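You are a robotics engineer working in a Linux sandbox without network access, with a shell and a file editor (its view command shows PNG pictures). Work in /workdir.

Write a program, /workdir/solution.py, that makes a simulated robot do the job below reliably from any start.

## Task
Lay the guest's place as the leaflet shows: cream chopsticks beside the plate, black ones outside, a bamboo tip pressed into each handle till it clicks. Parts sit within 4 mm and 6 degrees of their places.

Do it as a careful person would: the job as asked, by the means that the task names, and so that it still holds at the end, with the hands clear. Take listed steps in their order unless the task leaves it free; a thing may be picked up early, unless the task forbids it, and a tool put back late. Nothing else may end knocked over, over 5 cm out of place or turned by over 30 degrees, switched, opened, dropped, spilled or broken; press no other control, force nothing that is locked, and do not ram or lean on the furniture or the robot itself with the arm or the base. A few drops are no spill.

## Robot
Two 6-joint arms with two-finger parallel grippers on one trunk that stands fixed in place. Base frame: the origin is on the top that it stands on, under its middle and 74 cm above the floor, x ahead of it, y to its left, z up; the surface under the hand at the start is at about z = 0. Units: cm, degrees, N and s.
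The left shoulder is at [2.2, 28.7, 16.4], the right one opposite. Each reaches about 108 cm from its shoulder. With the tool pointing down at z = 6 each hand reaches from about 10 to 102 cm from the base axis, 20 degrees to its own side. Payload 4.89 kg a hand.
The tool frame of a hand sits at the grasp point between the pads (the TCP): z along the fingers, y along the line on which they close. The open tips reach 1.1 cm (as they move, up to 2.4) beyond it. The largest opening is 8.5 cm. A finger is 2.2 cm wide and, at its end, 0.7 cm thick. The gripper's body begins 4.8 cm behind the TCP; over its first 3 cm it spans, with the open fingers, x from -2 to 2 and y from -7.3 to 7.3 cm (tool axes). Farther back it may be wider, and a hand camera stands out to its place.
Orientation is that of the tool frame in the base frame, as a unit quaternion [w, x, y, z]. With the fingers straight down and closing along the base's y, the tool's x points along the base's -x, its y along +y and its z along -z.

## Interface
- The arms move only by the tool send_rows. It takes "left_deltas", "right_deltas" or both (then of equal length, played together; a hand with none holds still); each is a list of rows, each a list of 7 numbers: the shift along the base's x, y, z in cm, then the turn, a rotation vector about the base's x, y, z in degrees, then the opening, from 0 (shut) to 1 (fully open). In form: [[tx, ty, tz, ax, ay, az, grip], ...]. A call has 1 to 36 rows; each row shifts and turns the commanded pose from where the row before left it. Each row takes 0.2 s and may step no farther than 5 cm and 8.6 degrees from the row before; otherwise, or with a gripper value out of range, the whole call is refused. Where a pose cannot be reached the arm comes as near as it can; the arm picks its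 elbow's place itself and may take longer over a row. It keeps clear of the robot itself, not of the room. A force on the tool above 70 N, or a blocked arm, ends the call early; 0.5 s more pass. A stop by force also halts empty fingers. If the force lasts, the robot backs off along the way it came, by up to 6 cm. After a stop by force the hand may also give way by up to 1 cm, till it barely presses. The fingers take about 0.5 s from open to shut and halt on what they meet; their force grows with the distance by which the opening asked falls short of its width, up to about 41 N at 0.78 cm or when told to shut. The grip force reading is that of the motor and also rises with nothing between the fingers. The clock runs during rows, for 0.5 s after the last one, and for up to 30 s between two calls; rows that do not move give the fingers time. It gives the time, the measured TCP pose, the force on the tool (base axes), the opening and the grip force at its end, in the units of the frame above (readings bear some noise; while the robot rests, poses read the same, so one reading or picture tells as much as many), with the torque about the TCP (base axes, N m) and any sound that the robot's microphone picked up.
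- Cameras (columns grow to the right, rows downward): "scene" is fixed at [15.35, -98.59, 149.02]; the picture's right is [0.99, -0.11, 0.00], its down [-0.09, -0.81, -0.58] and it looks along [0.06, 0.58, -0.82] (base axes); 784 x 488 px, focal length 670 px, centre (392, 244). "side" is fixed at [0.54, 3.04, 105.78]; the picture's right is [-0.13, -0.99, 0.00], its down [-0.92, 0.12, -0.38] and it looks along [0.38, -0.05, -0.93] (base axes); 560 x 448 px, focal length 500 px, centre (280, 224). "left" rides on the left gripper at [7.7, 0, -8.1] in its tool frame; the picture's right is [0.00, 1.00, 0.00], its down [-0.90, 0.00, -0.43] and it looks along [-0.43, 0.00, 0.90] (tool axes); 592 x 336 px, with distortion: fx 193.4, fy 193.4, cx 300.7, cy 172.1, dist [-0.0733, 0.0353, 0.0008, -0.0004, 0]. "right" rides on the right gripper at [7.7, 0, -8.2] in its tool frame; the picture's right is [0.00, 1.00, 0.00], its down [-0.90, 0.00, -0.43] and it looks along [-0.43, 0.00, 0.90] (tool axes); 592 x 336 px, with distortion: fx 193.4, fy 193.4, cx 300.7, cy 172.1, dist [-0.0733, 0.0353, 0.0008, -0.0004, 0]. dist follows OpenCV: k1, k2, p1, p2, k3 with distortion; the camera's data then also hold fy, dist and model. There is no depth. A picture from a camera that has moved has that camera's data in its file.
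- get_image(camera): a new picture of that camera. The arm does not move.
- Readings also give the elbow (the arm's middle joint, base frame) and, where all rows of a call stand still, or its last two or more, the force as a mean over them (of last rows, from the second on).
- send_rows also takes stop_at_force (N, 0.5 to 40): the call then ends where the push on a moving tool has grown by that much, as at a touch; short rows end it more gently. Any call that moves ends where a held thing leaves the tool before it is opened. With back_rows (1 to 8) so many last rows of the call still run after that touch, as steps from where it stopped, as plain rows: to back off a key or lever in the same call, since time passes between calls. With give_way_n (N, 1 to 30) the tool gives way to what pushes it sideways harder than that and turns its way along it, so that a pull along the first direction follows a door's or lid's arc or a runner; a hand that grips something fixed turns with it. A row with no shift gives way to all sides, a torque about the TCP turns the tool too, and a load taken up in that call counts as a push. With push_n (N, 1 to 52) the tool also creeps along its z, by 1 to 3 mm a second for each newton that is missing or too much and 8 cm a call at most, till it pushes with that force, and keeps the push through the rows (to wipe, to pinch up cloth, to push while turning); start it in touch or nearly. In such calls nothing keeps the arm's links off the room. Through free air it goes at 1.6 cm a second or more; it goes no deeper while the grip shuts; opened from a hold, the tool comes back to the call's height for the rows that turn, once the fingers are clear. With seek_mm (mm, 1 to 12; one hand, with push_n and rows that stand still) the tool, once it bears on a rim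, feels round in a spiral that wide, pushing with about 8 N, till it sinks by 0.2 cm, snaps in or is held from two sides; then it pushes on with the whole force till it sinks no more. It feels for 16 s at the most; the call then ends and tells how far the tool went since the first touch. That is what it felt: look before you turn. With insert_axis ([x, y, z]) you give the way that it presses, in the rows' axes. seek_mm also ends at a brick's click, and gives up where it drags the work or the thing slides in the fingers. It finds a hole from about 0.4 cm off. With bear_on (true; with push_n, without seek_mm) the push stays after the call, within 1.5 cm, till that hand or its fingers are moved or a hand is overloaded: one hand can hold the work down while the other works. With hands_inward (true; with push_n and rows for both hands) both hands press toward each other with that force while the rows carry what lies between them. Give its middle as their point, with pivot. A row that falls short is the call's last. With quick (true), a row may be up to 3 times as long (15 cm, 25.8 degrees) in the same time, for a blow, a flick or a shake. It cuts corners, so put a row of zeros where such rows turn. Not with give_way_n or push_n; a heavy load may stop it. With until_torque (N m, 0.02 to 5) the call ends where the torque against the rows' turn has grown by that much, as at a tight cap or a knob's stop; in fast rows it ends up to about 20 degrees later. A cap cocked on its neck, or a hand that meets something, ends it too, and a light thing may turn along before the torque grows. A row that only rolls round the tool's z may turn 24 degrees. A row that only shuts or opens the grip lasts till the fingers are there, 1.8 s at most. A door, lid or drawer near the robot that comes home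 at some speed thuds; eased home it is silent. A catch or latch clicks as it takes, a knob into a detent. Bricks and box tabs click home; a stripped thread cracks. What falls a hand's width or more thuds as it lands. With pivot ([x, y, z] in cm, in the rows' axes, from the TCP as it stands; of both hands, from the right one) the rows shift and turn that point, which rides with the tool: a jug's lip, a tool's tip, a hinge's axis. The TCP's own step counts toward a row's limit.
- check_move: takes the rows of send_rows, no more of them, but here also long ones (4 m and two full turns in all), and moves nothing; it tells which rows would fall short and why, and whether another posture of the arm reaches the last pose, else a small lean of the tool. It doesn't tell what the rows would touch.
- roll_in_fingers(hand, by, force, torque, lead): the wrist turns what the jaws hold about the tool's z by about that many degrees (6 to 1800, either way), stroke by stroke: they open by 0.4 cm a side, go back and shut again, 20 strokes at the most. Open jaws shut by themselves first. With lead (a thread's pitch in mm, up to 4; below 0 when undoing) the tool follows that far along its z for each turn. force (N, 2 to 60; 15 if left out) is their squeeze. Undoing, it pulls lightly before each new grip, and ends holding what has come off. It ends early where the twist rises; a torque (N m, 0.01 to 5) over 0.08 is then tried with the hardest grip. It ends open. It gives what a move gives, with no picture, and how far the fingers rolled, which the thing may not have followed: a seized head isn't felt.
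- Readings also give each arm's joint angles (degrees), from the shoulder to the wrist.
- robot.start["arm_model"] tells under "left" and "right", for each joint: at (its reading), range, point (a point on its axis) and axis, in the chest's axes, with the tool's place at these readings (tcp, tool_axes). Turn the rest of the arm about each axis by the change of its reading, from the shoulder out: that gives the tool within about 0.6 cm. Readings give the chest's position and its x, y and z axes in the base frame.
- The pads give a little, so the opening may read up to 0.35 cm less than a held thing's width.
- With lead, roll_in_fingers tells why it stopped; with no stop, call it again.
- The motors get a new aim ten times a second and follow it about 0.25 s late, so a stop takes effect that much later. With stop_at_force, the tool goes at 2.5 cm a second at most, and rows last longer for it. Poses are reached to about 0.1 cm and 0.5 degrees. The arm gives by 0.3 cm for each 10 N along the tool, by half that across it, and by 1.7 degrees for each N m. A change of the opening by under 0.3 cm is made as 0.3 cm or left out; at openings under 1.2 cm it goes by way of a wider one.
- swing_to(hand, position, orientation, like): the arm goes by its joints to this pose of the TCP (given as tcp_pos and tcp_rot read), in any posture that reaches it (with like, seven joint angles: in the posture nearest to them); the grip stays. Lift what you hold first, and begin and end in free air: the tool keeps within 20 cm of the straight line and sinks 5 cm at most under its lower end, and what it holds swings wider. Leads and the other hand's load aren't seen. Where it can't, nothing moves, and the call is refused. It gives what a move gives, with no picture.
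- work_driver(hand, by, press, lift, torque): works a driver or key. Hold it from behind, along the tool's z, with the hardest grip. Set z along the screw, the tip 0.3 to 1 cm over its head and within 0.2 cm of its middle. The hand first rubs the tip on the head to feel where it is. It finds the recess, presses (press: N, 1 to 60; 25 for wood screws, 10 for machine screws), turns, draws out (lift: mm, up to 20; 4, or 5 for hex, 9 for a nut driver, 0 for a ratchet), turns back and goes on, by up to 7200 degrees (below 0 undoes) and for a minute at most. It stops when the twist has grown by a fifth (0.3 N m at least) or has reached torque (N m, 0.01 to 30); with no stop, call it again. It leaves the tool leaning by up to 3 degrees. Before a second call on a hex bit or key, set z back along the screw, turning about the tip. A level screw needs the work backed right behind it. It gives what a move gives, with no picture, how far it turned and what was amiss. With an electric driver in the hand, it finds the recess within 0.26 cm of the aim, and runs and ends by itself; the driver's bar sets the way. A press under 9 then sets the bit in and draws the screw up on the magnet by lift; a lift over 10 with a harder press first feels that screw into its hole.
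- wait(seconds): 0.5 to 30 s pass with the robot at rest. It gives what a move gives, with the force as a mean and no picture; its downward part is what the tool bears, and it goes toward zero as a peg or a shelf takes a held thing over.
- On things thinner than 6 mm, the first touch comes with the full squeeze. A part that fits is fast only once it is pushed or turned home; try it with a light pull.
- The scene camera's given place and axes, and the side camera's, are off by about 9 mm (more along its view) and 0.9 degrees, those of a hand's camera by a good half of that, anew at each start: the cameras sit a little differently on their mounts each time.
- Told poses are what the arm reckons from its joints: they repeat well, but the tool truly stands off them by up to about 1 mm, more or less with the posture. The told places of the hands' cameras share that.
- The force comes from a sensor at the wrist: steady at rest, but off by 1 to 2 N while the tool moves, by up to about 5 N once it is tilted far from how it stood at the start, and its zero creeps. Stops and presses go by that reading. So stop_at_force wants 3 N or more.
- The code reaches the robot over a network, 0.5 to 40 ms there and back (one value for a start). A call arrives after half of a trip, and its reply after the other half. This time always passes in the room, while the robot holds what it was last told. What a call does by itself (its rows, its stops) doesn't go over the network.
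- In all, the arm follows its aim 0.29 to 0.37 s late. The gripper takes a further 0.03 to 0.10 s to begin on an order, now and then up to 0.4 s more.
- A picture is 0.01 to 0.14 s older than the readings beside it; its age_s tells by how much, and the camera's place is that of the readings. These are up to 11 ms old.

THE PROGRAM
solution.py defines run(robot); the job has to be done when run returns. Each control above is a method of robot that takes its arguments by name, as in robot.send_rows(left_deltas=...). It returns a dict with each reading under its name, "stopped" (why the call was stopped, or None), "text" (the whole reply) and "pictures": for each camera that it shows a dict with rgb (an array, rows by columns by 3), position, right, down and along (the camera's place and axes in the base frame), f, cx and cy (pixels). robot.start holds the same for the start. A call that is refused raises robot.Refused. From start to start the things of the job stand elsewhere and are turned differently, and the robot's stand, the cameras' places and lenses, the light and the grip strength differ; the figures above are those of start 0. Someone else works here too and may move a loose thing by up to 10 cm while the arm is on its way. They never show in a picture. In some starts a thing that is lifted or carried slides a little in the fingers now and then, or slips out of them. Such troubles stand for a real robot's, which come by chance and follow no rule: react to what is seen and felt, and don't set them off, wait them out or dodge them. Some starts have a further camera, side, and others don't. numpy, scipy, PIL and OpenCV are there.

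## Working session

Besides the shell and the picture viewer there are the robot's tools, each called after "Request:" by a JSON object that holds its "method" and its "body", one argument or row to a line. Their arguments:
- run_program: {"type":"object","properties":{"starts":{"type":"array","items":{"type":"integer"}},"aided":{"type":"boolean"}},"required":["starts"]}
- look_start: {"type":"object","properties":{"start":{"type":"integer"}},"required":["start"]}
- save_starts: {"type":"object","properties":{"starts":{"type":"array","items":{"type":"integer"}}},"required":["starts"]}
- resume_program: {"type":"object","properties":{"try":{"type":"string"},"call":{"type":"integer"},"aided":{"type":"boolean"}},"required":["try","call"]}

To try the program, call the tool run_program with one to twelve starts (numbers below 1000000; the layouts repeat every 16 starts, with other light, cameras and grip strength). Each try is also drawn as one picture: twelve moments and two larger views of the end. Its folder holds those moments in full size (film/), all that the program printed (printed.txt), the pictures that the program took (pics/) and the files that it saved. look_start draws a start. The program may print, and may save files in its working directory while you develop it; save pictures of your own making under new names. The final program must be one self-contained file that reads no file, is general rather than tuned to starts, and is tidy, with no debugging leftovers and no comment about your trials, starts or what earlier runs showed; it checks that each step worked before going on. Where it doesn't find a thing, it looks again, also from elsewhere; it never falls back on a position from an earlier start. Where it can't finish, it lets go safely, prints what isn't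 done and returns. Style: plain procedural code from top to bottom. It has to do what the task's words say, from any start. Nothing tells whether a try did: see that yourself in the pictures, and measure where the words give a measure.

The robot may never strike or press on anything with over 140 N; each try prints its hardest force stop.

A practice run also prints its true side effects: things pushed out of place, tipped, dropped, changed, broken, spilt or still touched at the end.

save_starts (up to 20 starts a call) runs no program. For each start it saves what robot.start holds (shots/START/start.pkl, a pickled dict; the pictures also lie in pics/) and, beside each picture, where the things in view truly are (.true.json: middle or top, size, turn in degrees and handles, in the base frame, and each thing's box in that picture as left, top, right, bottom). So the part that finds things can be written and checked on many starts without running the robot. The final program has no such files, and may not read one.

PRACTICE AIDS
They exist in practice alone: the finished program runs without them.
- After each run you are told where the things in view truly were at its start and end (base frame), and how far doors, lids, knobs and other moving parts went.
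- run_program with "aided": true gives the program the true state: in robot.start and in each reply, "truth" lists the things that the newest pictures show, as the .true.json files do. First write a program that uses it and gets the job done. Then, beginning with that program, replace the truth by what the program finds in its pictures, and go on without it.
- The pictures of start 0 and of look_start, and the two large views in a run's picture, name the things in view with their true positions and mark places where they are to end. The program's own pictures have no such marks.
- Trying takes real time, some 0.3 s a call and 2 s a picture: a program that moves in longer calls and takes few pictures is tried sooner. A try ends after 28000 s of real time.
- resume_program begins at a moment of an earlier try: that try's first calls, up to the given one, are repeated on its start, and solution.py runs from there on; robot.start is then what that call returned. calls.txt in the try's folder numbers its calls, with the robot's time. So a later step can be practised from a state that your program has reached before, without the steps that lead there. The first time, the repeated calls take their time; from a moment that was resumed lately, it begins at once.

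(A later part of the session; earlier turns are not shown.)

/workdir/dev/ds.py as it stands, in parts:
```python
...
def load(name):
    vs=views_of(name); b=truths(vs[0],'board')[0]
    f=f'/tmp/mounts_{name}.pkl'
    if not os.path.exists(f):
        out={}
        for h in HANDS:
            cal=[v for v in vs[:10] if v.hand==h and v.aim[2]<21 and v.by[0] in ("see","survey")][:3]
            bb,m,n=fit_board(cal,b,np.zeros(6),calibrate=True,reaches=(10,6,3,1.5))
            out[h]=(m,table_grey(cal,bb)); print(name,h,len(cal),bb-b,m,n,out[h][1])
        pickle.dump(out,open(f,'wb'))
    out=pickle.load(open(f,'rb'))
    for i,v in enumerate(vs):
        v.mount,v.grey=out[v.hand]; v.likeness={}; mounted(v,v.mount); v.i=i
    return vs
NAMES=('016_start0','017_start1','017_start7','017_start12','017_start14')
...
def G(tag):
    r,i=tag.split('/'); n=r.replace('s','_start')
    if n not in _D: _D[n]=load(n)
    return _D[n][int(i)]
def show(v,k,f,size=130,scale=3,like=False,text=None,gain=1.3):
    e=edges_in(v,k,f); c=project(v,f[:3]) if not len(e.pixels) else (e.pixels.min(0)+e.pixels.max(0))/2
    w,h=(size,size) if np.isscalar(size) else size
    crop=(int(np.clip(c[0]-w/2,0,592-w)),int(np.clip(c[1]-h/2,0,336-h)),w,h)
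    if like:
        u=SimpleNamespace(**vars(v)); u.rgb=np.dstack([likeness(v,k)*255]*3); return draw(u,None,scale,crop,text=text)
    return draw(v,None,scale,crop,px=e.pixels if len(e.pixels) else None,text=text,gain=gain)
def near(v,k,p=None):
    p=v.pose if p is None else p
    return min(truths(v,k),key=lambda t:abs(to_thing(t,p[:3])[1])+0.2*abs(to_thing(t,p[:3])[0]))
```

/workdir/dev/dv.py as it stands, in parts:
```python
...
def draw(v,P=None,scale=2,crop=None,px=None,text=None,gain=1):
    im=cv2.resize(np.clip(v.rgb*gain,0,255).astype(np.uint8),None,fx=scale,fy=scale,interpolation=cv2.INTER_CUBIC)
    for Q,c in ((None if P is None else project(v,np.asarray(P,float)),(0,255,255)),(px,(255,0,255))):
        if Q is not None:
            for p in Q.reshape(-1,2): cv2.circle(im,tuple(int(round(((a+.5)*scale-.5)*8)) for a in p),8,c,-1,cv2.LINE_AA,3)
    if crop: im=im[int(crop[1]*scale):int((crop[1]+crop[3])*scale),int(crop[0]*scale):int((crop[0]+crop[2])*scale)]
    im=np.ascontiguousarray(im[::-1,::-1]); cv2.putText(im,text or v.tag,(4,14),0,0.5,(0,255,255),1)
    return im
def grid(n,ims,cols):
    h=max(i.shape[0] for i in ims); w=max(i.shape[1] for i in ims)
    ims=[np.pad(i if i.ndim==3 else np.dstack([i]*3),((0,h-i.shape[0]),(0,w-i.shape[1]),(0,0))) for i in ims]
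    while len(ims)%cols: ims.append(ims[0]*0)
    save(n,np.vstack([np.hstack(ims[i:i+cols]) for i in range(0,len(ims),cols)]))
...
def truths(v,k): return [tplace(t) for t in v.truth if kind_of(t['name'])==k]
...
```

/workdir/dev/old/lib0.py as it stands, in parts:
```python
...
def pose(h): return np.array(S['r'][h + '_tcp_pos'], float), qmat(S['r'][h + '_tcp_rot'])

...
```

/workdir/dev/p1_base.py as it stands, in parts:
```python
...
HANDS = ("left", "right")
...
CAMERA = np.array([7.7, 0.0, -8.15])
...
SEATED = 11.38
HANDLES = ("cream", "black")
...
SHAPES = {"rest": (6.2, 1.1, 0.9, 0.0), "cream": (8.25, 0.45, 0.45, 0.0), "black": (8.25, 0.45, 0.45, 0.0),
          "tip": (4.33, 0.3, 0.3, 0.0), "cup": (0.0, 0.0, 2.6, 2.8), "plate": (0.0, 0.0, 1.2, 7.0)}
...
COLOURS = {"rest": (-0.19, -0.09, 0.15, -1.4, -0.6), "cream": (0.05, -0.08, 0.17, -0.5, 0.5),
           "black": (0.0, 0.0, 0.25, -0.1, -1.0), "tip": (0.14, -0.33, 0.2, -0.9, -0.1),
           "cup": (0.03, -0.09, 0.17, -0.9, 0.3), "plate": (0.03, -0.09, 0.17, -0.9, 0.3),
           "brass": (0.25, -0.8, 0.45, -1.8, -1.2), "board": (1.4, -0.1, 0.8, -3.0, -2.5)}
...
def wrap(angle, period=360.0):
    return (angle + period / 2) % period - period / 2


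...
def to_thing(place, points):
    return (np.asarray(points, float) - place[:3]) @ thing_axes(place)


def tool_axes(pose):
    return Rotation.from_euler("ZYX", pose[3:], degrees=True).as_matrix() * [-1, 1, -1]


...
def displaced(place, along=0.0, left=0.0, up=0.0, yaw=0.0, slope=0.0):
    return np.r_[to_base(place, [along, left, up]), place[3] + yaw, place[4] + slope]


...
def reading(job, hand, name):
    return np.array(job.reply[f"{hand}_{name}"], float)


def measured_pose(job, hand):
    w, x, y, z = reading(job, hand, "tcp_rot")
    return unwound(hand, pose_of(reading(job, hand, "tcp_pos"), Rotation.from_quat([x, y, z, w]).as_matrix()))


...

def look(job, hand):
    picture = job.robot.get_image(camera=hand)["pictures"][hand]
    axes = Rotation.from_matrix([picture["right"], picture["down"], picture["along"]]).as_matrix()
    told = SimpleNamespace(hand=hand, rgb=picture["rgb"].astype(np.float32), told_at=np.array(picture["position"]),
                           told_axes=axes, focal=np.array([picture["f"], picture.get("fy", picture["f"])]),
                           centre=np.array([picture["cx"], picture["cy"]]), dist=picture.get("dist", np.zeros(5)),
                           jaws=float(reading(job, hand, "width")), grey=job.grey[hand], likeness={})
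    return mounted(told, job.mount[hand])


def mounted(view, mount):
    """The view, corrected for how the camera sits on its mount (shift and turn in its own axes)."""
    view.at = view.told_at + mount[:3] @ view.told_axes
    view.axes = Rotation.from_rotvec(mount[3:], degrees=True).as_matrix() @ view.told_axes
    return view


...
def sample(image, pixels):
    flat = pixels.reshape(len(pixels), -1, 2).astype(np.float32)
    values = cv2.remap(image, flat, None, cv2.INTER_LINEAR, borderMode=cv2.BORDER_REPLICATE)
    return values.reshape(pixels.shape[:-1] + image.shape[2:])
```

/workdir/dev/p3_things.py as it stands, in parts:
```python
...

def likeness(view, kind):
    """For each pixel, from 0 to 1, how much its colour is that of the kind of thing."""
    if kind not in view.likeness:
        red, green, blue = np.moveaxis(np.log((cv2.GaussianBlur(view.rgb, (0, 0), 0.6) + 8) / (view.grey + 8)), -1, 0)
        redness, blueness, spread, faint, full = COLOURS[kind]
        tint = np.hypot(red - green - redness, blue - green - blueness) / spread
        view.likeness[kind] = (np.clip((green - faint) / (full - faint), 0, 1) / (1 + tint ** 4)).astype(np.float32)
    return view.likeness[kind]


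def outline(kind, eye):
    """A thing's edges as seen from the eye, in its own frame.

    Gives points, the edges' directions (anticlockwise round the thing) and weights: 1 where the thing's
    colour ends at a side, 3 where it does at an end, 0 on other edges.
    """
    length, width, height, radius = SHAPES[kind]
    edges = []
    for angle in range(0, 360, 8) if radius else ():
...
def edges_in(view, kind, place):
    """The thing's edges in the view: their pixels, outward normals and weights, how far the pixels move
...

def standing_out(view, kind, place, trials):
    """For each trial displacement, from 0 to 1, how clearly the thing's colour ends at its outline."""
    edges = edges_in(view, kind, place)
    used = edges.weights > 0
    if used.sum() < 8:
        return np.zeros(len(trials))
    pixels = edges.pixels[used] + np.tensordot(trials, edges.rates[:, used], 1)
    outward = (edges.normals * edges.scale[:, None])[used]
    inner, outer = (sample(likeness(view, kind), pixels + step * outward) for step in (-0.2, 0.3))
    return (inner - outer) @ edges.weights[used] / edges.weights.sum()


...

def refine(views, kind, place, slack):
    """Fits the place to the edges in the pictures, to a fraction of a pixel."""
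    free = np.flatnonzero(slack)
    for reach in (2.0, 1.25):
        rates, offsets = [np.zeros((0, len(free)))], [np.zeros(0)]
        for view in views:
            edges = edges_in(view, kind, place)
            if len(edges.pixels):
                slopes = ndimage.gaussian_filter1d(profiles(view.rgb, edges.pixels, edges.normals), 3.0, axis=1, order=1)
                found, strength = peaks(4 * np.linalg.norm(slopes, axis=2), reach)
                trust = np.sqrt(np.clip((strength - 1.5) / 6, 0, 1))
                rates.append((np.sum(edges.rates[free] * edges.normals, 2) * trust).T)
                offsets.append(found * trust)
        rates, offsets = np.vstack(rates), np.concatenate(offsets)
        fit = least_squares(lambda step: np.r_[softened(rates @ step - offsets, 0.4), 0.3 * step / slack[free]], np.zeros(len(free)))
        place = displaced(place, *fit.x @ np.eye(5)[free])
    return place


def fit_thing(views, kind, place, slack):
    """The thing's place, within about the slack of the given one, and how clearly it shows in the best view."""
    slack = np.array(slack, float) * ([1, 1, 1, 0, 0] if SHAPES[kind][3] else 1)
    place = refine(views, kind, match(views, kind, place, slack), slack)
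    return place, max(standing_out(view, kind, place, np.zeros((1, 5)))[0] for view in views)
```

View /workdir/view/a.png

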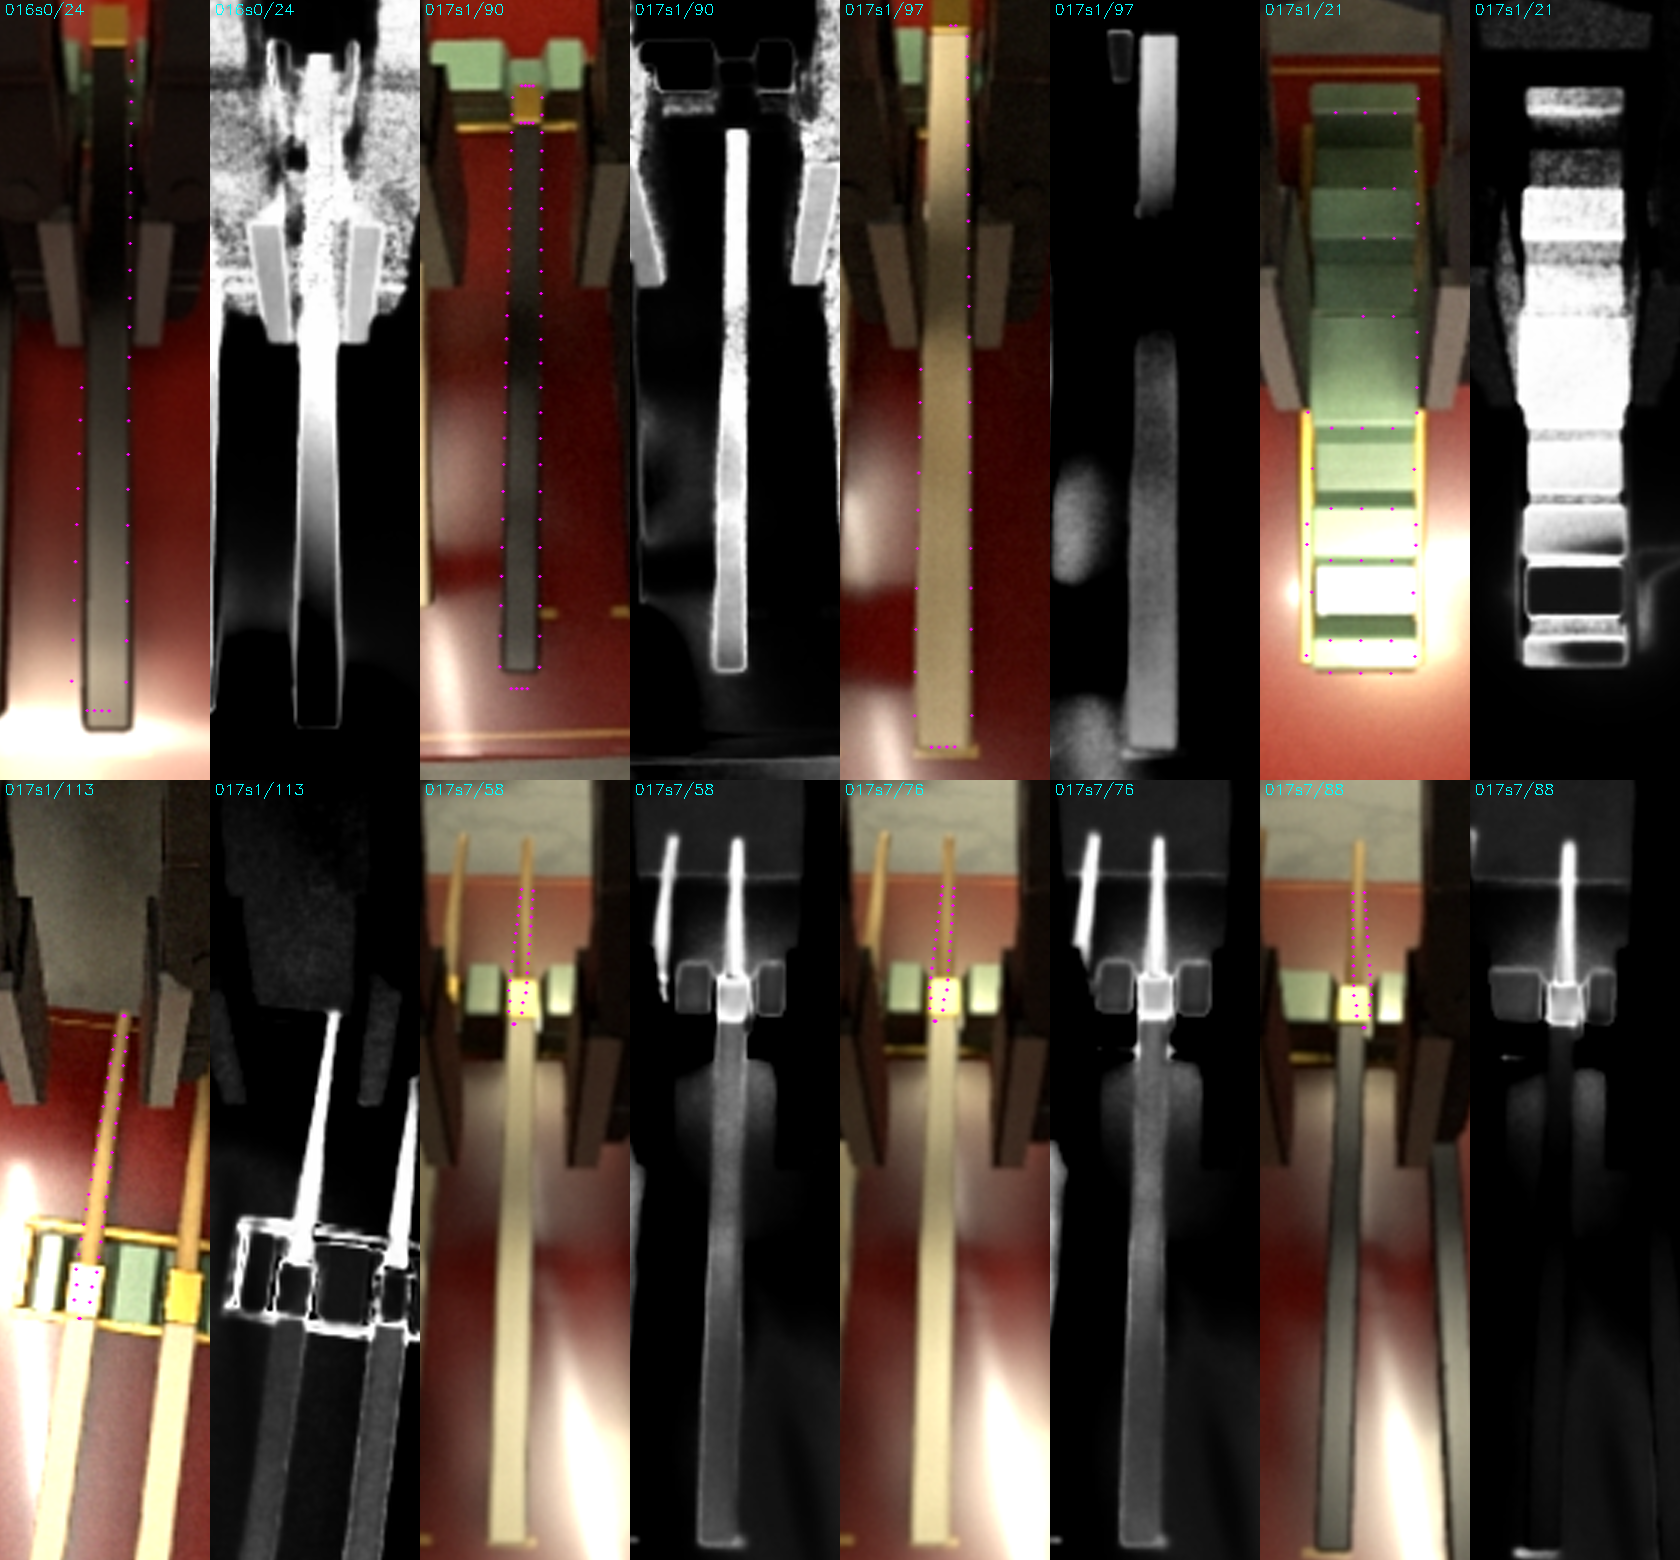

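```bash
cd /workdir/dev; python3 - <<'E'
from ds import *
ims=[]
for tag in ('017s7/13','017s7/35','017s7/6','017s7/2','017s1/38','017s1/24'):
    v=G(tag); A=tool_axes(v.pose); w=v.jaws/2
    P=[v.pose[:3]+A@[x,y,z] for x in (1.1,) for y in (-w,0,w) for z in np.arange(-1.3,2.45,0.37)] if w<2 else [v.pose[:3]+A@[1.1,y,z] for y in (-w,0,w) for z in np.arange(-2.6,1.2,0.37)]
    ims.append(draw(v,P,scale=4,crop=(200,170,200,110),gain=2,text=f'{tag} {v.hand} {v.jaws}'))
    print(tag,v.centre,v.focal,v.dist,(v.told_at-v.pose[:3])@A, (v.told_axes@A).round(4).tolist())
grid('a',ims,2)
E
```

```text
017s7/13 [300.7 172.1] [193.4 193.4] [-0.07  0.04  0.   -0.    0.  ] [ 7.68  0.12 -8.06] [[0.0024, 1.0, -0.0002], [-0.902, 0.0021, -0.4317], [-0.4317, 0.0013, 0.902]]
017s7/35 [300.7 172.1] [193.4 193.4] [-0.07  0.04  0.   -0.    0.  ] [ 7.65  0.13 -8.09] [[0.0024, 1.0, -0.0006], [-0.9028, 0.0019, -0.43], [-0.43, 0.0015, 0.9028]]
017s7/6 [300.7 172.1] [193.4 193.4] [-0.07  0.04  0.   -0.    0.  ] [ 7.56 -0.03 -8.06] [[0.0016, 1.0, -0.0], [-0.9023, 0.0014, -0.4311], [-0.4311, 0.0007, 0.9023]]
017s7/2 [300.7 172.1] [193.4 193.4] [-0.07  0.04  0.   -0.    0.  ] [ 7.71 -0.03 -8.13] [[0.0009, 1.0, 0.0014], [-0.9025, 0.0014, -0.4307], [-0.4307, -0.0009, 0.9025]]
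017s1/38 [300.7 172.1] [193.4 193.4] [-0.07  0.04  0.   -0.    0.  ] [ 7.72  0.05 -8.15] [[0.0009, 1.0, 0.0006], [-0.9031, 0.001, -0.4294], [-0.4294, -0.0002, 0.9031]]
017s1/24 [300.7 172.1] [193.4 193.4] [-0.07  0.04  0.   -0.    0.  ] [ 7.8  -0.02 -8.05] [[-0.0008, 1.0, -0.0003], [-0.903, -0.0008, -0.4296], [-0.4296, -0.0001, 0.903]]
```

View /workdir/view/a.png

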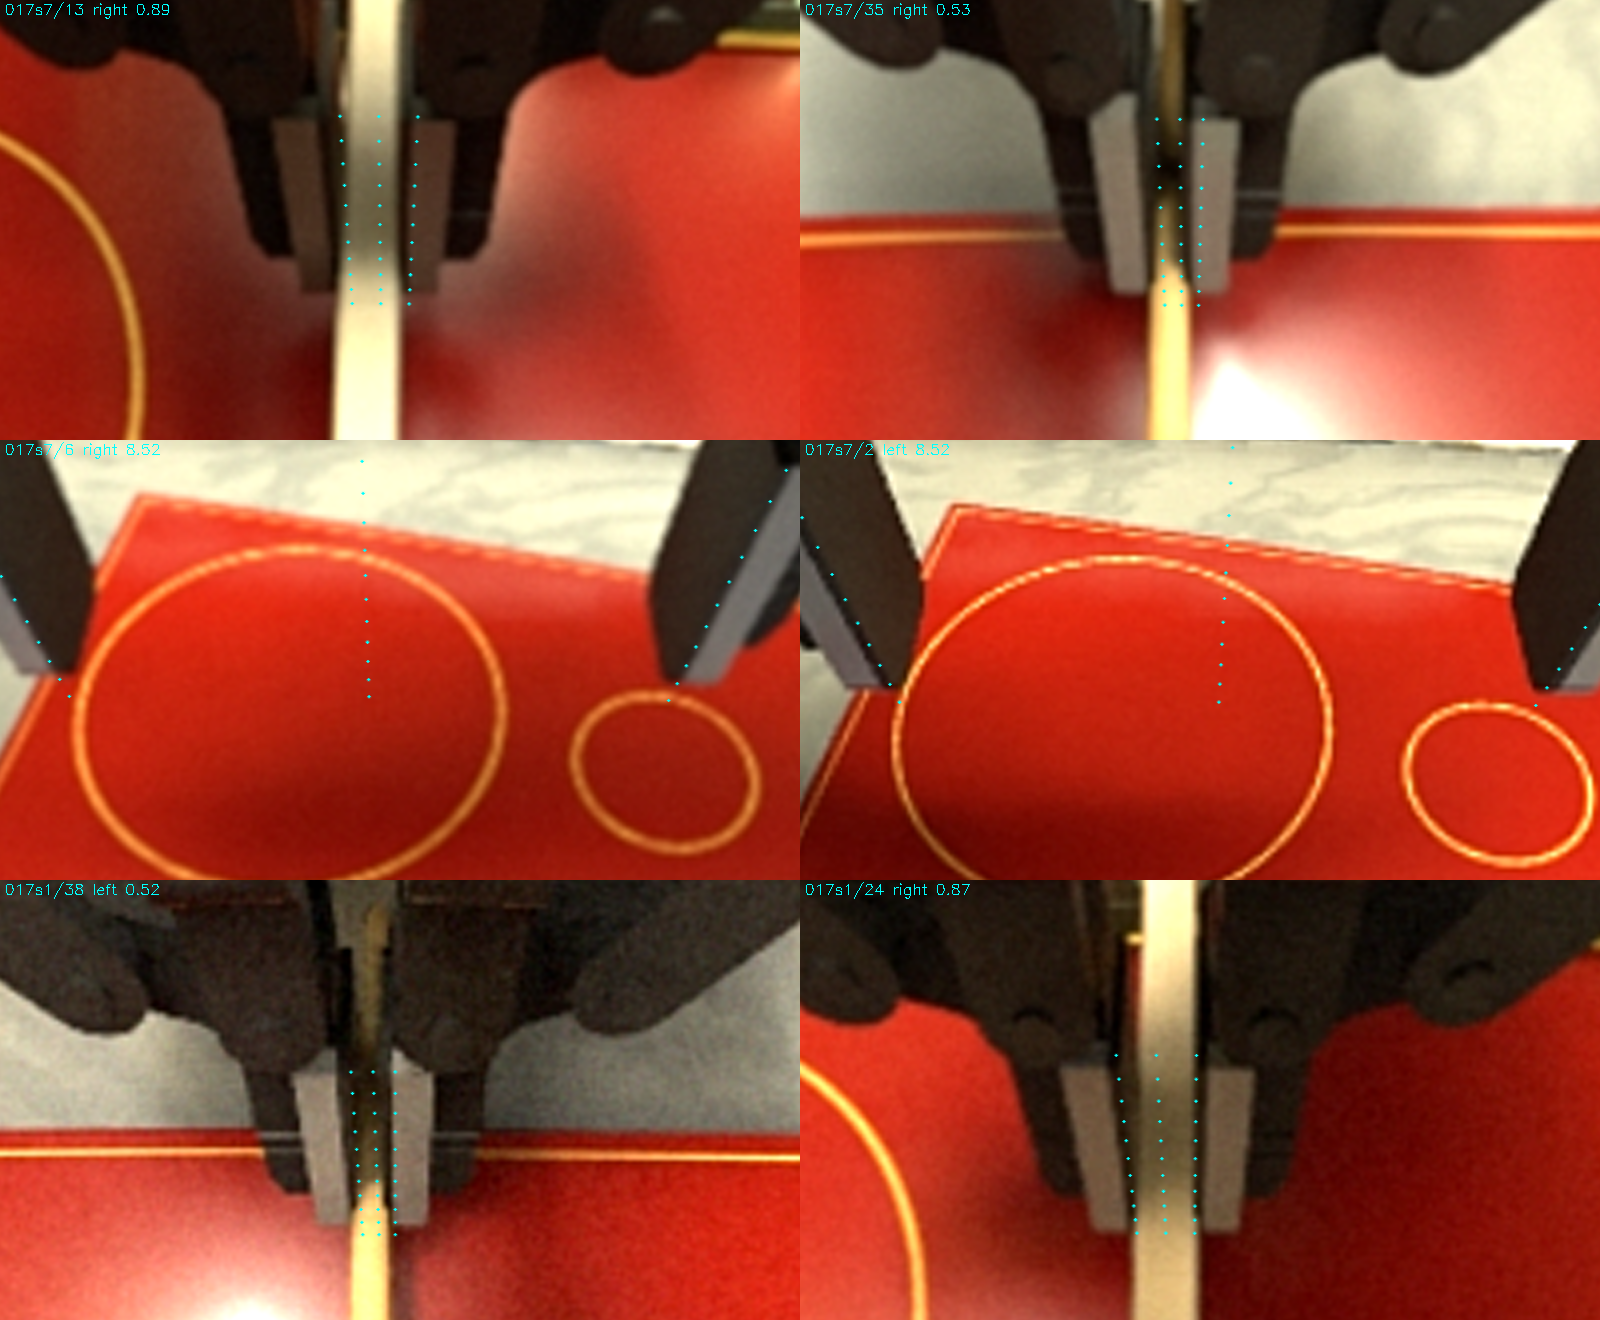

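```bash
cd /workdir/dev; python3 - <<'E'
from ds import *
for n in NAMES:
    vs=load(n)
    for h in HANDS:
        w=[v for v in vs if v.hand==h]
        A=np.vstack([np.c_[tool_axes(v.pose),np.eye(3)] for v in w]+[np.c_[np.eye(3)*0.3,np.zeros((3,3))]]); b=np.concatenate([v.told_at-v.pose[:3]-tool_axes(v.pose)@CAMERA for v in w]+[np.zeros(3)])
        x=np.linalg.lstsq(A,b,rcond=None)[0]; r=(A@x-b)[:-3].reshape(-1,3)
        R=np.array([Rotation.from_matrix(v.told_axes@tool_axes(v.pose)@np.array([[0,1,0],[-0.9026,0,-0.4305],[-0.4305,0,0.9026]]).T).as_rotvec(degrees=True) for v in w])
        print(n,h,len(w),'tool',x[:3],'base',x[3:],'res sd',r.std(0),'max',np.abs(r).max(0),'rot',R.mean(0),R.std(0))
v=G('017s7/13'); print(v.told_at.tolist(), v.pose.tolist())
E
cat ../start0/pics/000_left.json; echo; grep -n "get_image" ../runs/017_start7/calls.txt | head -3; python3 -c "
import pickle;d=pickle.load(open('/workdir/shots/0/start.pkl','rb'));print({k:v for k,v in d.items() if 'tcp' in k}); print({k:v for k,v in d['pictures']['left'].items() if k!='rgb'})"
```

```text
016_start0 left 6 tool [-0.01  0.01  0.02] base [ 0.05 -0.05 -0.  ] res sd [0.01 0.02 0.01] max [0.02 0.04 0.02] rot [-0.01  0.    0.03] [0.04 0.02 0.02]
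016_start0 right 39 tool [-0.02 -0.    0.01] base [ 0.08  0.09 -0.08] res sd [0.02 0.01 0.01] max [0.04 0.03 0.03] rot [-0.02 -0.05  0.06] [0.05 0.04 0.05]
017_start1 left 39 tool [-0.01 -0.    0.01] base [-0.05 -0.   -0.01] res sd [0.01 0.02 0.01] max [0.03 0.04 0.03] rot [-0.01  0.02 -0.01] [0.04 0.04 0.04]
017_start1 right 82 tool [-0.01  0.   -0.  ] base [ 0.01 -0.1  -0.09] res sd [0.02 0.02 0.02] max [0.05 0.05 0.05] rot [-0.01  0.01 -0.  ] [0.05 0.05 0.05]
017_start7 left 34 tool [-0.01  0.    0.02] base [-0.02 -0.05 -0.  ] res sd [0.02 0.02 0.02] max [0.04 0.05 0.05] rot [ 0.   -0.01  0.1 ] [0.05 0.08 0.04]
017_start7 right 63 tool [-0.02  0.    0.02] base [ 0.12 -0.04 -0.08] res sd [0.02 0.02 0.01] max [0.04 0.04 0.03] rot [ 0.02 -0.04  0.1 ] [0.05 0.05 0.06]
017_start12 left 26 tool [-0.01 -0.01  0.02] base [-0.05  0.05 -0.  ] res sd [0.01 0.02 0.01] max [0.03 0.04 0.03] rot [ 0.02  0.   -0.  ] [0.04 0.05 0.04]
017_start12 right 18 tool [-0.01 -0.01  0.  ] base [-0.11 -0.09 -0.1 ] res sd [0.02 0.01 0.02] max [0.04 0.02 0.03] rot [-0.02 -0.02 -0.02] [0.05 0.04 0.05]
017_start14 left 26 tool [-0.01  0.   -0.01] base [-0.06 -0.02 -0.03] res sd [0.01 0.02 0.02] max [0.03 0.05 0.05] rot [ 0.05  0.06 -0.02] [0.07 0.06 0.05]
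017_start14 right 33 tool [-0.    0.    0.01] base [ 0.03 -0.15 -0.1 ] res sd [0.02 0.02 0.02] max [0.04 0.03 0.04] rot [ 0.03 -0.06 -0.04] [0.05 0.07 0.04]
[29.54, 18.73, 13.51] [27.98, 11.84, 4.91, -101.69943249727628, 4.225223628590625, -0.10707481926691892]
{"position": [46.64, 14.39, 34.36], "right": [-0.0021, 1.0, 0.0004], "down": [0.9023, 0.0017, 0.4311], "along": [0.4311, 0.0014, -0.9023], "f": 193.4, "cx": 300.7, "cy": 172.1, "fy": 193.4, "dist": [-0.0733, 0.0353, 0.0008, -0.0004, 0], "model": "radial", "age_s": 0.021}
10:10 12.2 s get_image
13:13 16.0 s get_image
16:16 19.7 s get_image
{'left_tcp_pos': [54.28, 14.41, 26.26], 'left_tcp_rot': [0.0, -0.001, 1.0, 0.0], 'right_tcp_pos': [63.16, -29.84, 30.91], 'right_tcp_rot': [0.0, 0.0, 1.0, 0.0]}
{'position': array([46.64, 14.39, 34.36]), 'right': array([-2.1e-03,  1.0e+00,  4.0e-04]), 'down': array([0.9023, 0.0017, 0.4311]), 'along': array([ 0.4311,  0.0014, -0.9023]), 'f': 193.4, 'cx': 300.7, 'cy': 172.1, 'fy': 193.4, 'dist': array([-0.0733,  0.0353,  0.0008, -0.0004,  0.    ]), 'model': 'radial', 'age_s': 0.021}
```

```bash
cd /workdir/dev; python3 - <<'E'
s=open('p1_base.py').read()
a=s.index('def look(job, hand):'); b=s.index('def mounted(')
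s=s[:a]+'''def look(job, hand):
    """A picture from the hand's camera, placed by the hand's own pose so that the two agree."""
    job.reply = {**job.reply, **job.robot.get_image(camera=hand)}
    picture, pose = job.reply["pictures"][hand], measured_pose(job, hand)
    view = SimpleNamespace(hand=hand, rgb=picture["rgb"].astype(np.float32), grey=job.grey[hand], layers={},
                           told_at=pose[:3] + tool_axes(pose) @ CAMERA, jaws=float(reading(job, hand, "width")),
                           told_axes=Rotation.from_matrix([picture["right"], picture["down"], picture["along"]]).as_matrix(),
                           focal=np.array([picture["f"], picture.get("fy", picture["f"])]),
                           centre=np.array([picture["cx"], picture["cy"]]), dist=picture.get("dist", np.zeros(5)))
    return mounted(view, job.mount[hand])


'''+s[b:]
open('p1_base.py','w').write(s)
s=open('p3_things.py').read()
a=s.index('def likeness('); b=s.index('def outline(')
s=s[:a]+'''def layers(view, kind):
    """For each pixel, from 0 to 1, how much its colour is that of the kind of thing; then its three colours' logarithms."""
    if kind not in view.layers:
        red, green, blue = np.moveaxis(np.log((cv2.GaussianBlur(view.rgb, (0, 0), 0.6) + 8) / (view.grey + 8)), -1, 0)
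        redness, blueness, spread, faint, full = COLOURS[kind]
        tint = np.hypot(red - green - redness, blue - green - blueness) / spread
        likeness = np.clip((green - faint) / (full - faint), 0, 1) / (1 + tint ** 4)
        view.layers[kind] = np.dstack([likeness, red, green, blue]).astype(np.float32)
    return view.layers[kind]


'''+s[b:]
a=s.index('def standing_out('); b=s.index('def refine(')
s=s[:a]+'''def standing_out(view, kind, place, trials, width):
    """For each trial displacement, from 0 to 1, how clearly the thing's colour ends within the width of its
    outline, and how strong the picture's edges are there."""
    edges = edges_in(view, kind, place)
    if np.count_nonzero(edges.weights) < 8:
        return np.zeros((2, len(trials)))
    pixels = edges.pixels + np.tensordot(trials, edges.rates, 1)
    outward = edges.normals * np.maximum(width * edges.scale, 1.0)[:, None]
    step = sample(layers(view, kind), pixels - outward) - sample(layers(view, kind), pixels + outward)
    contrast = np.abs(step[..., 1]) + np.abs(step[..., 2]) + np.abs(step[..., 3])
    return np.array([np.average(step[..., 0], 1, edges.weights), np.average(contrast / (contrast + 0.5), 1, np.maximum(edges.weights, 1))])


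def match(views, kind, place, slack):
    """The place, within the slack (along, left, up, yaw, slope), at which the thing stands out best in the views."""
    dice = np.random.default_rng(0)
    for count, share, width in ((2500 * np.count_nonzero(slack), 1.0, 0.2), (3000, 0.4, 0.12), (2000, 0.15, 0.06)):
        trials = dice.uniform(-1, 1, (count, 5)) * slack * share
        trials[0] = 0
        scores = sum(standing_out(view, kind, place, trials, width).sum(0) for view in views)
        place = displaced(place, *trials[scores.argmax()])
    return place


'''+s[b:]
s=s.replace("max(standing_out(view, kind, place, np.zeros((1, 5)))[0] for view in views)","max(standing_out(view, kind, place, np.zeros((1, 5)), 0.2)[0, 0] for view in views)")
open('p3_things.py','w').write(s)
s=open('ds.py').read()
s=s.replace("    f=f'/tmp/mounts","    for v in vs: v.told_at=v.pose[:3]+tool_axes(v.pose)@CAMERA\n    f=f'/tmp/mounts").replace("v.likeness={}","v.layers={}").replace("likeness(v,k)*255","layers(v,k)[...,0]*255")
open('ds.py','w').write(s)
E
rm /tmp/mounts_*; python3 ds.py
cat > t8.py <<'E'
from ds import *
rng=np.random.default_rng(1)
rows={}
for n in NAMES:
    for v in load(n):
        if v.by[0] not in ('take','set_down','inspect','join','press_home'): continue
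        for k in SHAPES:
            for t in truths(v,k):
                if SHAPES[k][3]: continue
                l=to_thing(t,v.pose[:3])
                if abs(l[1])>1.0 or abs(l[0])>13 or abs(wrap(v.pose[3]-t[3],180))>10: continue
                if k=='tip' and (np.hypot(*l[:2])>4 or v.by[0] in('inspect','set_down') or v.by[1]=='lay' or any(np.linalg.norm(displaced(h,SEATED)[:3]-t[:3])<0.6 for kk in HANDLES for h in truths(v,kk))): continue
                s=displaced(t,*rng.uniform(-1,1,5)*[0.8,0.8,0,3,0]); s[2]=t[2]
                t0=time.time(); f,sc=fit_thing([v],k,s,(1,1,0,4,0)); dt=time.time()-t0
                e=np.r_[to_thing(t,f[:3])[:2],wrap(f[3]-t[3])]
                held=any(l and l[1]==k and np.linalg.norm(l[2][:3]-t[:3])<2 for l in v.load.values())
                lat=(tool_axes(v.pose).T@(f[:3]-v.pose[:3]))[1]
                rows.setdefault((k,v.by[0],held),[]).append((v.tag,[*e,sc,standing_out(v,k,f,np.zeros((1,5)),0.1)[1,0],dt,lat]))
for key,r in sorted(rows.items()):
    a=np.array([x[1] for x in r])
    print(key,len(r),'mean',a[:,:3].mean(0),'sd',a[:,:3].std(0),'score',np.percentile(a[:,3],[0,50]),'edge',np.percentile(a[:,4],[0,50]),'t %.2f'%a[:,5].mean(), np.percentile(a[:,6],[0,50,100]) if key[2] else '')
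    for tag,b in r:
        if abs(b[0])>0.3 or abs(b[1])>0.2 or abs(b[2])>1.5: print('      ',tag,np.array(b[:5]))
E
python3 t8.py
```

```text
016_start0 left 2 [0.03 0.04 0.   0.3  0.  ] [-0.18  0.22 -0.02  0.44 -0.28 -0.13] 535 [116.16 111.84  96.89]
016_start0 right 3 [-0.03  0.02  0.    0.17  0.  ] [-0.11 -0.16  0.21  0.01  0.16  0.07] 509 [112.   103.01  86.  ]
017_start1 left 3 [0.02 0.04 0.   0.03 0.  ] [-0.36  0.25  0.04  0.01 -0.1  -0.05] 704 [107.33 101.97  86.88]
017_start1 right 3 [ 0.03 -0.04  0.    0.38  0.  ] [-0.33  0.35  0.73  0.22  0.36  0.17] 669 [116.83 110.62  93.29]
017_start7 left 3 [ 0.02  0.01  0.   -0.24  0.  ] [ 0.41 -0.23  0.98  0.07  0.28  0.14] 671 [111.19 108.32  88.73]
017_start7 right 3 [ 0.08  0.01  0.   -0.77  0.  ] [-0.25 -0.6   0.3   0.17  0.56  0.27] 680 [116.03 114.08  96.34]
017_start12 left 3 [ 0.06  0.07  0.   -0.86  0.  ] [-0.29  0.13 -0.26 -0.06  0.06  0.03] 658 [118.04 112.46  95.54]
017_start12 right 3 [-0.13  0.12  0.   -0.07  0.  ] [-0.27 -0.3  -0.07  0.05  0.27  0.13] 648 [109.77 106.56  90.5 ]
017_start14 left 3 [ 0.05  0.02  0.   -0.41  0.  ] [ 0.08 -0.12  0.2  -0.22  0.14  0.07] 638 [105.62  99.16  84.34]
017_start14 right 3 [ 0.07 -0.01  0.   -0.33  0.  ] [ 0.09 -0.1  -0.    0.07 -0.19 -0.09] 629 [120.49 113.62  98.75]Traceback (most recent call last):
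  File "/workdir/dev/t8.py", line 12, in <module>
    if k=='tip' and (np.hypot(*l[:2])>4 or v.by[0] in('inspect','set_down') or v.by[1]=='lay' or any(np.linalg.norm(displaced(h,SEATED)[:3]-t[:3])<0.6 for kk in HANDLES for h in truths(v,kk))): continue
                                                                               ~~~~^^^
IndexError: list index out of range
```

```bash
cd /workdir/dev; sed -i "s/v.by\[1\]=='lay'/'lay' in v.by/" t8.py; python3 t8.py
```

```text
('black', 'inspect', False) 15 mean [-0.09  0.03 -0.27] sd [0.09 0.06 0.98] score [0.16 0.35] edge [0.57 0.63] t 0.04 
       016s0/28 [-0.33  0.02  0.75  0.31  0.57]
       017s7/23 [-0.04 -0.03 -1.54  0.31  0.59]
       017s7/31 [-0.05 -0.04 -1.77  0.29  0.63]
('black', 'set_down', True) 14 mean [-0.01  0.06 -0.05] sd [0.13 0.09 0.83] score [0.26 0.43] edge [0.6  0.74] t 0.03 [-0.09  0.06  0.13]
       016s0/21 [-0.26  0.2   1.21  0.42  0.62]
       017s7/22 [0.01 0.23 0.13 0.35 0.78]
('black', 'take', False) 22 mean [-0.08  0.01 -0.17] sd [0.25 0.04 0.39] score [0.32 0.49] edge [0.5  0.63] t 0.04 
       016s0/20 [-0.58  0.08  0.42  0.48  0.52]
       016s0/29 [-0.39  0.03  0.42  0.49  0.5 ]
       017s1/29 [-0.35 -0.01 -0.17  0.56  0.64]
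       017s1/32 [-0.33 -0.01 -0.17  0.56  0.66]
       017s7/44 [ 0.43 -0.06 -1.12  0.33  0.63]
('cream', 'inspect', False) 21 mean [-0.05  0.02 -0.13] sd [0.12 0.06 0.42] score [0.44 0.59] edge [0.56 0.64] t 0.04 
       016s0/41 [-0.33  0.07  0.24  0.58  0.56]
('cream', 'set_down', True) 16 mean [0.06 0.06 0.23] sd [0.09 0.08 0.38] score [0.32 0.48] edge [0.67 0.76] t 0.03 [0.03 0.05 0.09]
       017s7/83 [0.1  0.22 0.45 0.69 0.77]
('cream', 'take', False) 30 mean [ 0.04  0.03 -0.17] sd [0.12 0.05 0.4 ] score [0.45 0.57] edge [0.57 0.77] t 0.04 
       016s0/33 [0.32 0.07 0.43 0.57 0.79]
       016s0/43 [0.39 0.03 0.07 0.55 0.81]
('rest', 'inspect', False) 3 mean [ 0.01 -0.02 -0.45] sd [0.04 0.07 0.6 ] score [0.59 0.6 ] edge [0.58 0.58] t 0.04 
('rest', 'set_down', True) 15 mean [ 0.03  0.   -0.05] sd [0.04 0.02 0.34] score [0.56 0.65] edge [0.56 0.64] t 0.03 [-0.02  0.02  0.07]
('rest', 'take', False) 11 mean [ 0.04  0.03 -0.06] sd [0.04 0.04 0.29] score [0.55 0.58] edge [0.67 0.71] t 0.04 
('tip', 'join', True) 9 mean [-0.02 -0.   -0.74] sd [0.03 0.06 0.94] score [0.54 0.66] edge [0.61 0.67] t 0.03 [-0.07  0.01  0.05]
       017s1/38 [ 0.04  0.09 -2.03  0.7   0.62]
       017s1/46 [-0.02  0.02 -1.57  0.67  0.61]
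('tip', 'press_home', True) 2 mean [0.01 0.   2.04] sd [0.02 0.02 0.95] score [0.53 0.53] edge [0.64 0.69] t 0.03 [0.03 0.05 0.06]
       016s0/44 [-0.01 -0.02  3.    0.53  0.64]
('tip', 'take', False) 6 mean [ 0.03 -0.   -0.42] sd [0.04 0.05 0.49] score [0.82 0.86] edge [0.62 0.65] t 0.03 
```

```bash
cd /workdir/dev; python3 - <<'E'
from ds import *
ims=[]
for tag,k in (('016s0/20','black'),('017s1/29','black'),('017s7/44','black'),('016s0/21','black'),('017s7/22','black'),('017s7/23','black'),('016s0/43','cream'),('016s0/41','cream')):
    v=G(tag); t=near(v,k); f,s=fit_thing([v],k,t,(1,1,0,4,0))
    print(tag,k,t,f-t)
    ims+= [show(v,k,f,(50,215),4,gain=1.8)]
for tag,k in (('017s1/38','tip'),('016s0/44','tip'),('017s7/35','tip'),('017s7/32','tip')):
    v=G(tag); t=near(v,k); f,s=fit_thing([v],k,t,(1,1,0,4,0))
    print(tag,k,t,f-t)
    ims+= [show(v,k,f,(33,143),6,gain=1.5),show(v,k,f,(33,143),6,like=True)]
grid('a',ims,8)
E
```

```text
016s0/20 black [29.  -6.8  2.1  3.   4. ] [-0.59  0.05 -0.04  0.41  0.  ]
017s1/29 black [ 30.3 -34.8   2.2   2.    0. ] [-0.35 -0.03  0.   -0.17  0.  ]
017s7/44 black [ 21.6  13.6   2.  260.    4. ] [-0.01 -0.44  0.03  0.18  0.  ]
016s0/21 black [28.8 -6.8  2.9  3.   4. ] [0.08 0.21 0.01 1.22 0.  ]
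017s7/22 black [ 19.   13.7   3.  258.    4. ] [ 0.22 -0.06  0.    0.12  0.  ]
017s7/23 black [ 19.1  14.    2.  259.    4. ] [-0.01  0.1  -0.01 -1.54  0.  ]
016s0/43 cream [28.4 -3.3  2.   7.   4. ] [0.38 0.07 0.03 0.07 0.  ]
016s0/41 cream [28.4 -0.4  2.   4.   4. ] [-0.06  0.07 -0.    0.26  0.  ]
017s1/38 tip [37.  10.7  3.3 80.   2. ] [-0.12  0.06  0.   -1.    0.  ]
016s0/44 tip [ 43.2  -1.6   3.6 184.    2. ] [ 0.    0.02 -0.    2.99  0.  ]
017s7/35 tip [ 24.7  -2.1   3.  258.    3. ] [ 0.05 -0.01 -0.   -0.38  0.  ]
017s7/32 tip [ 45.2 -15.4   2.    3.    0. ] [ 0.09 -0.07  0.   -0.64  0.  ]
```

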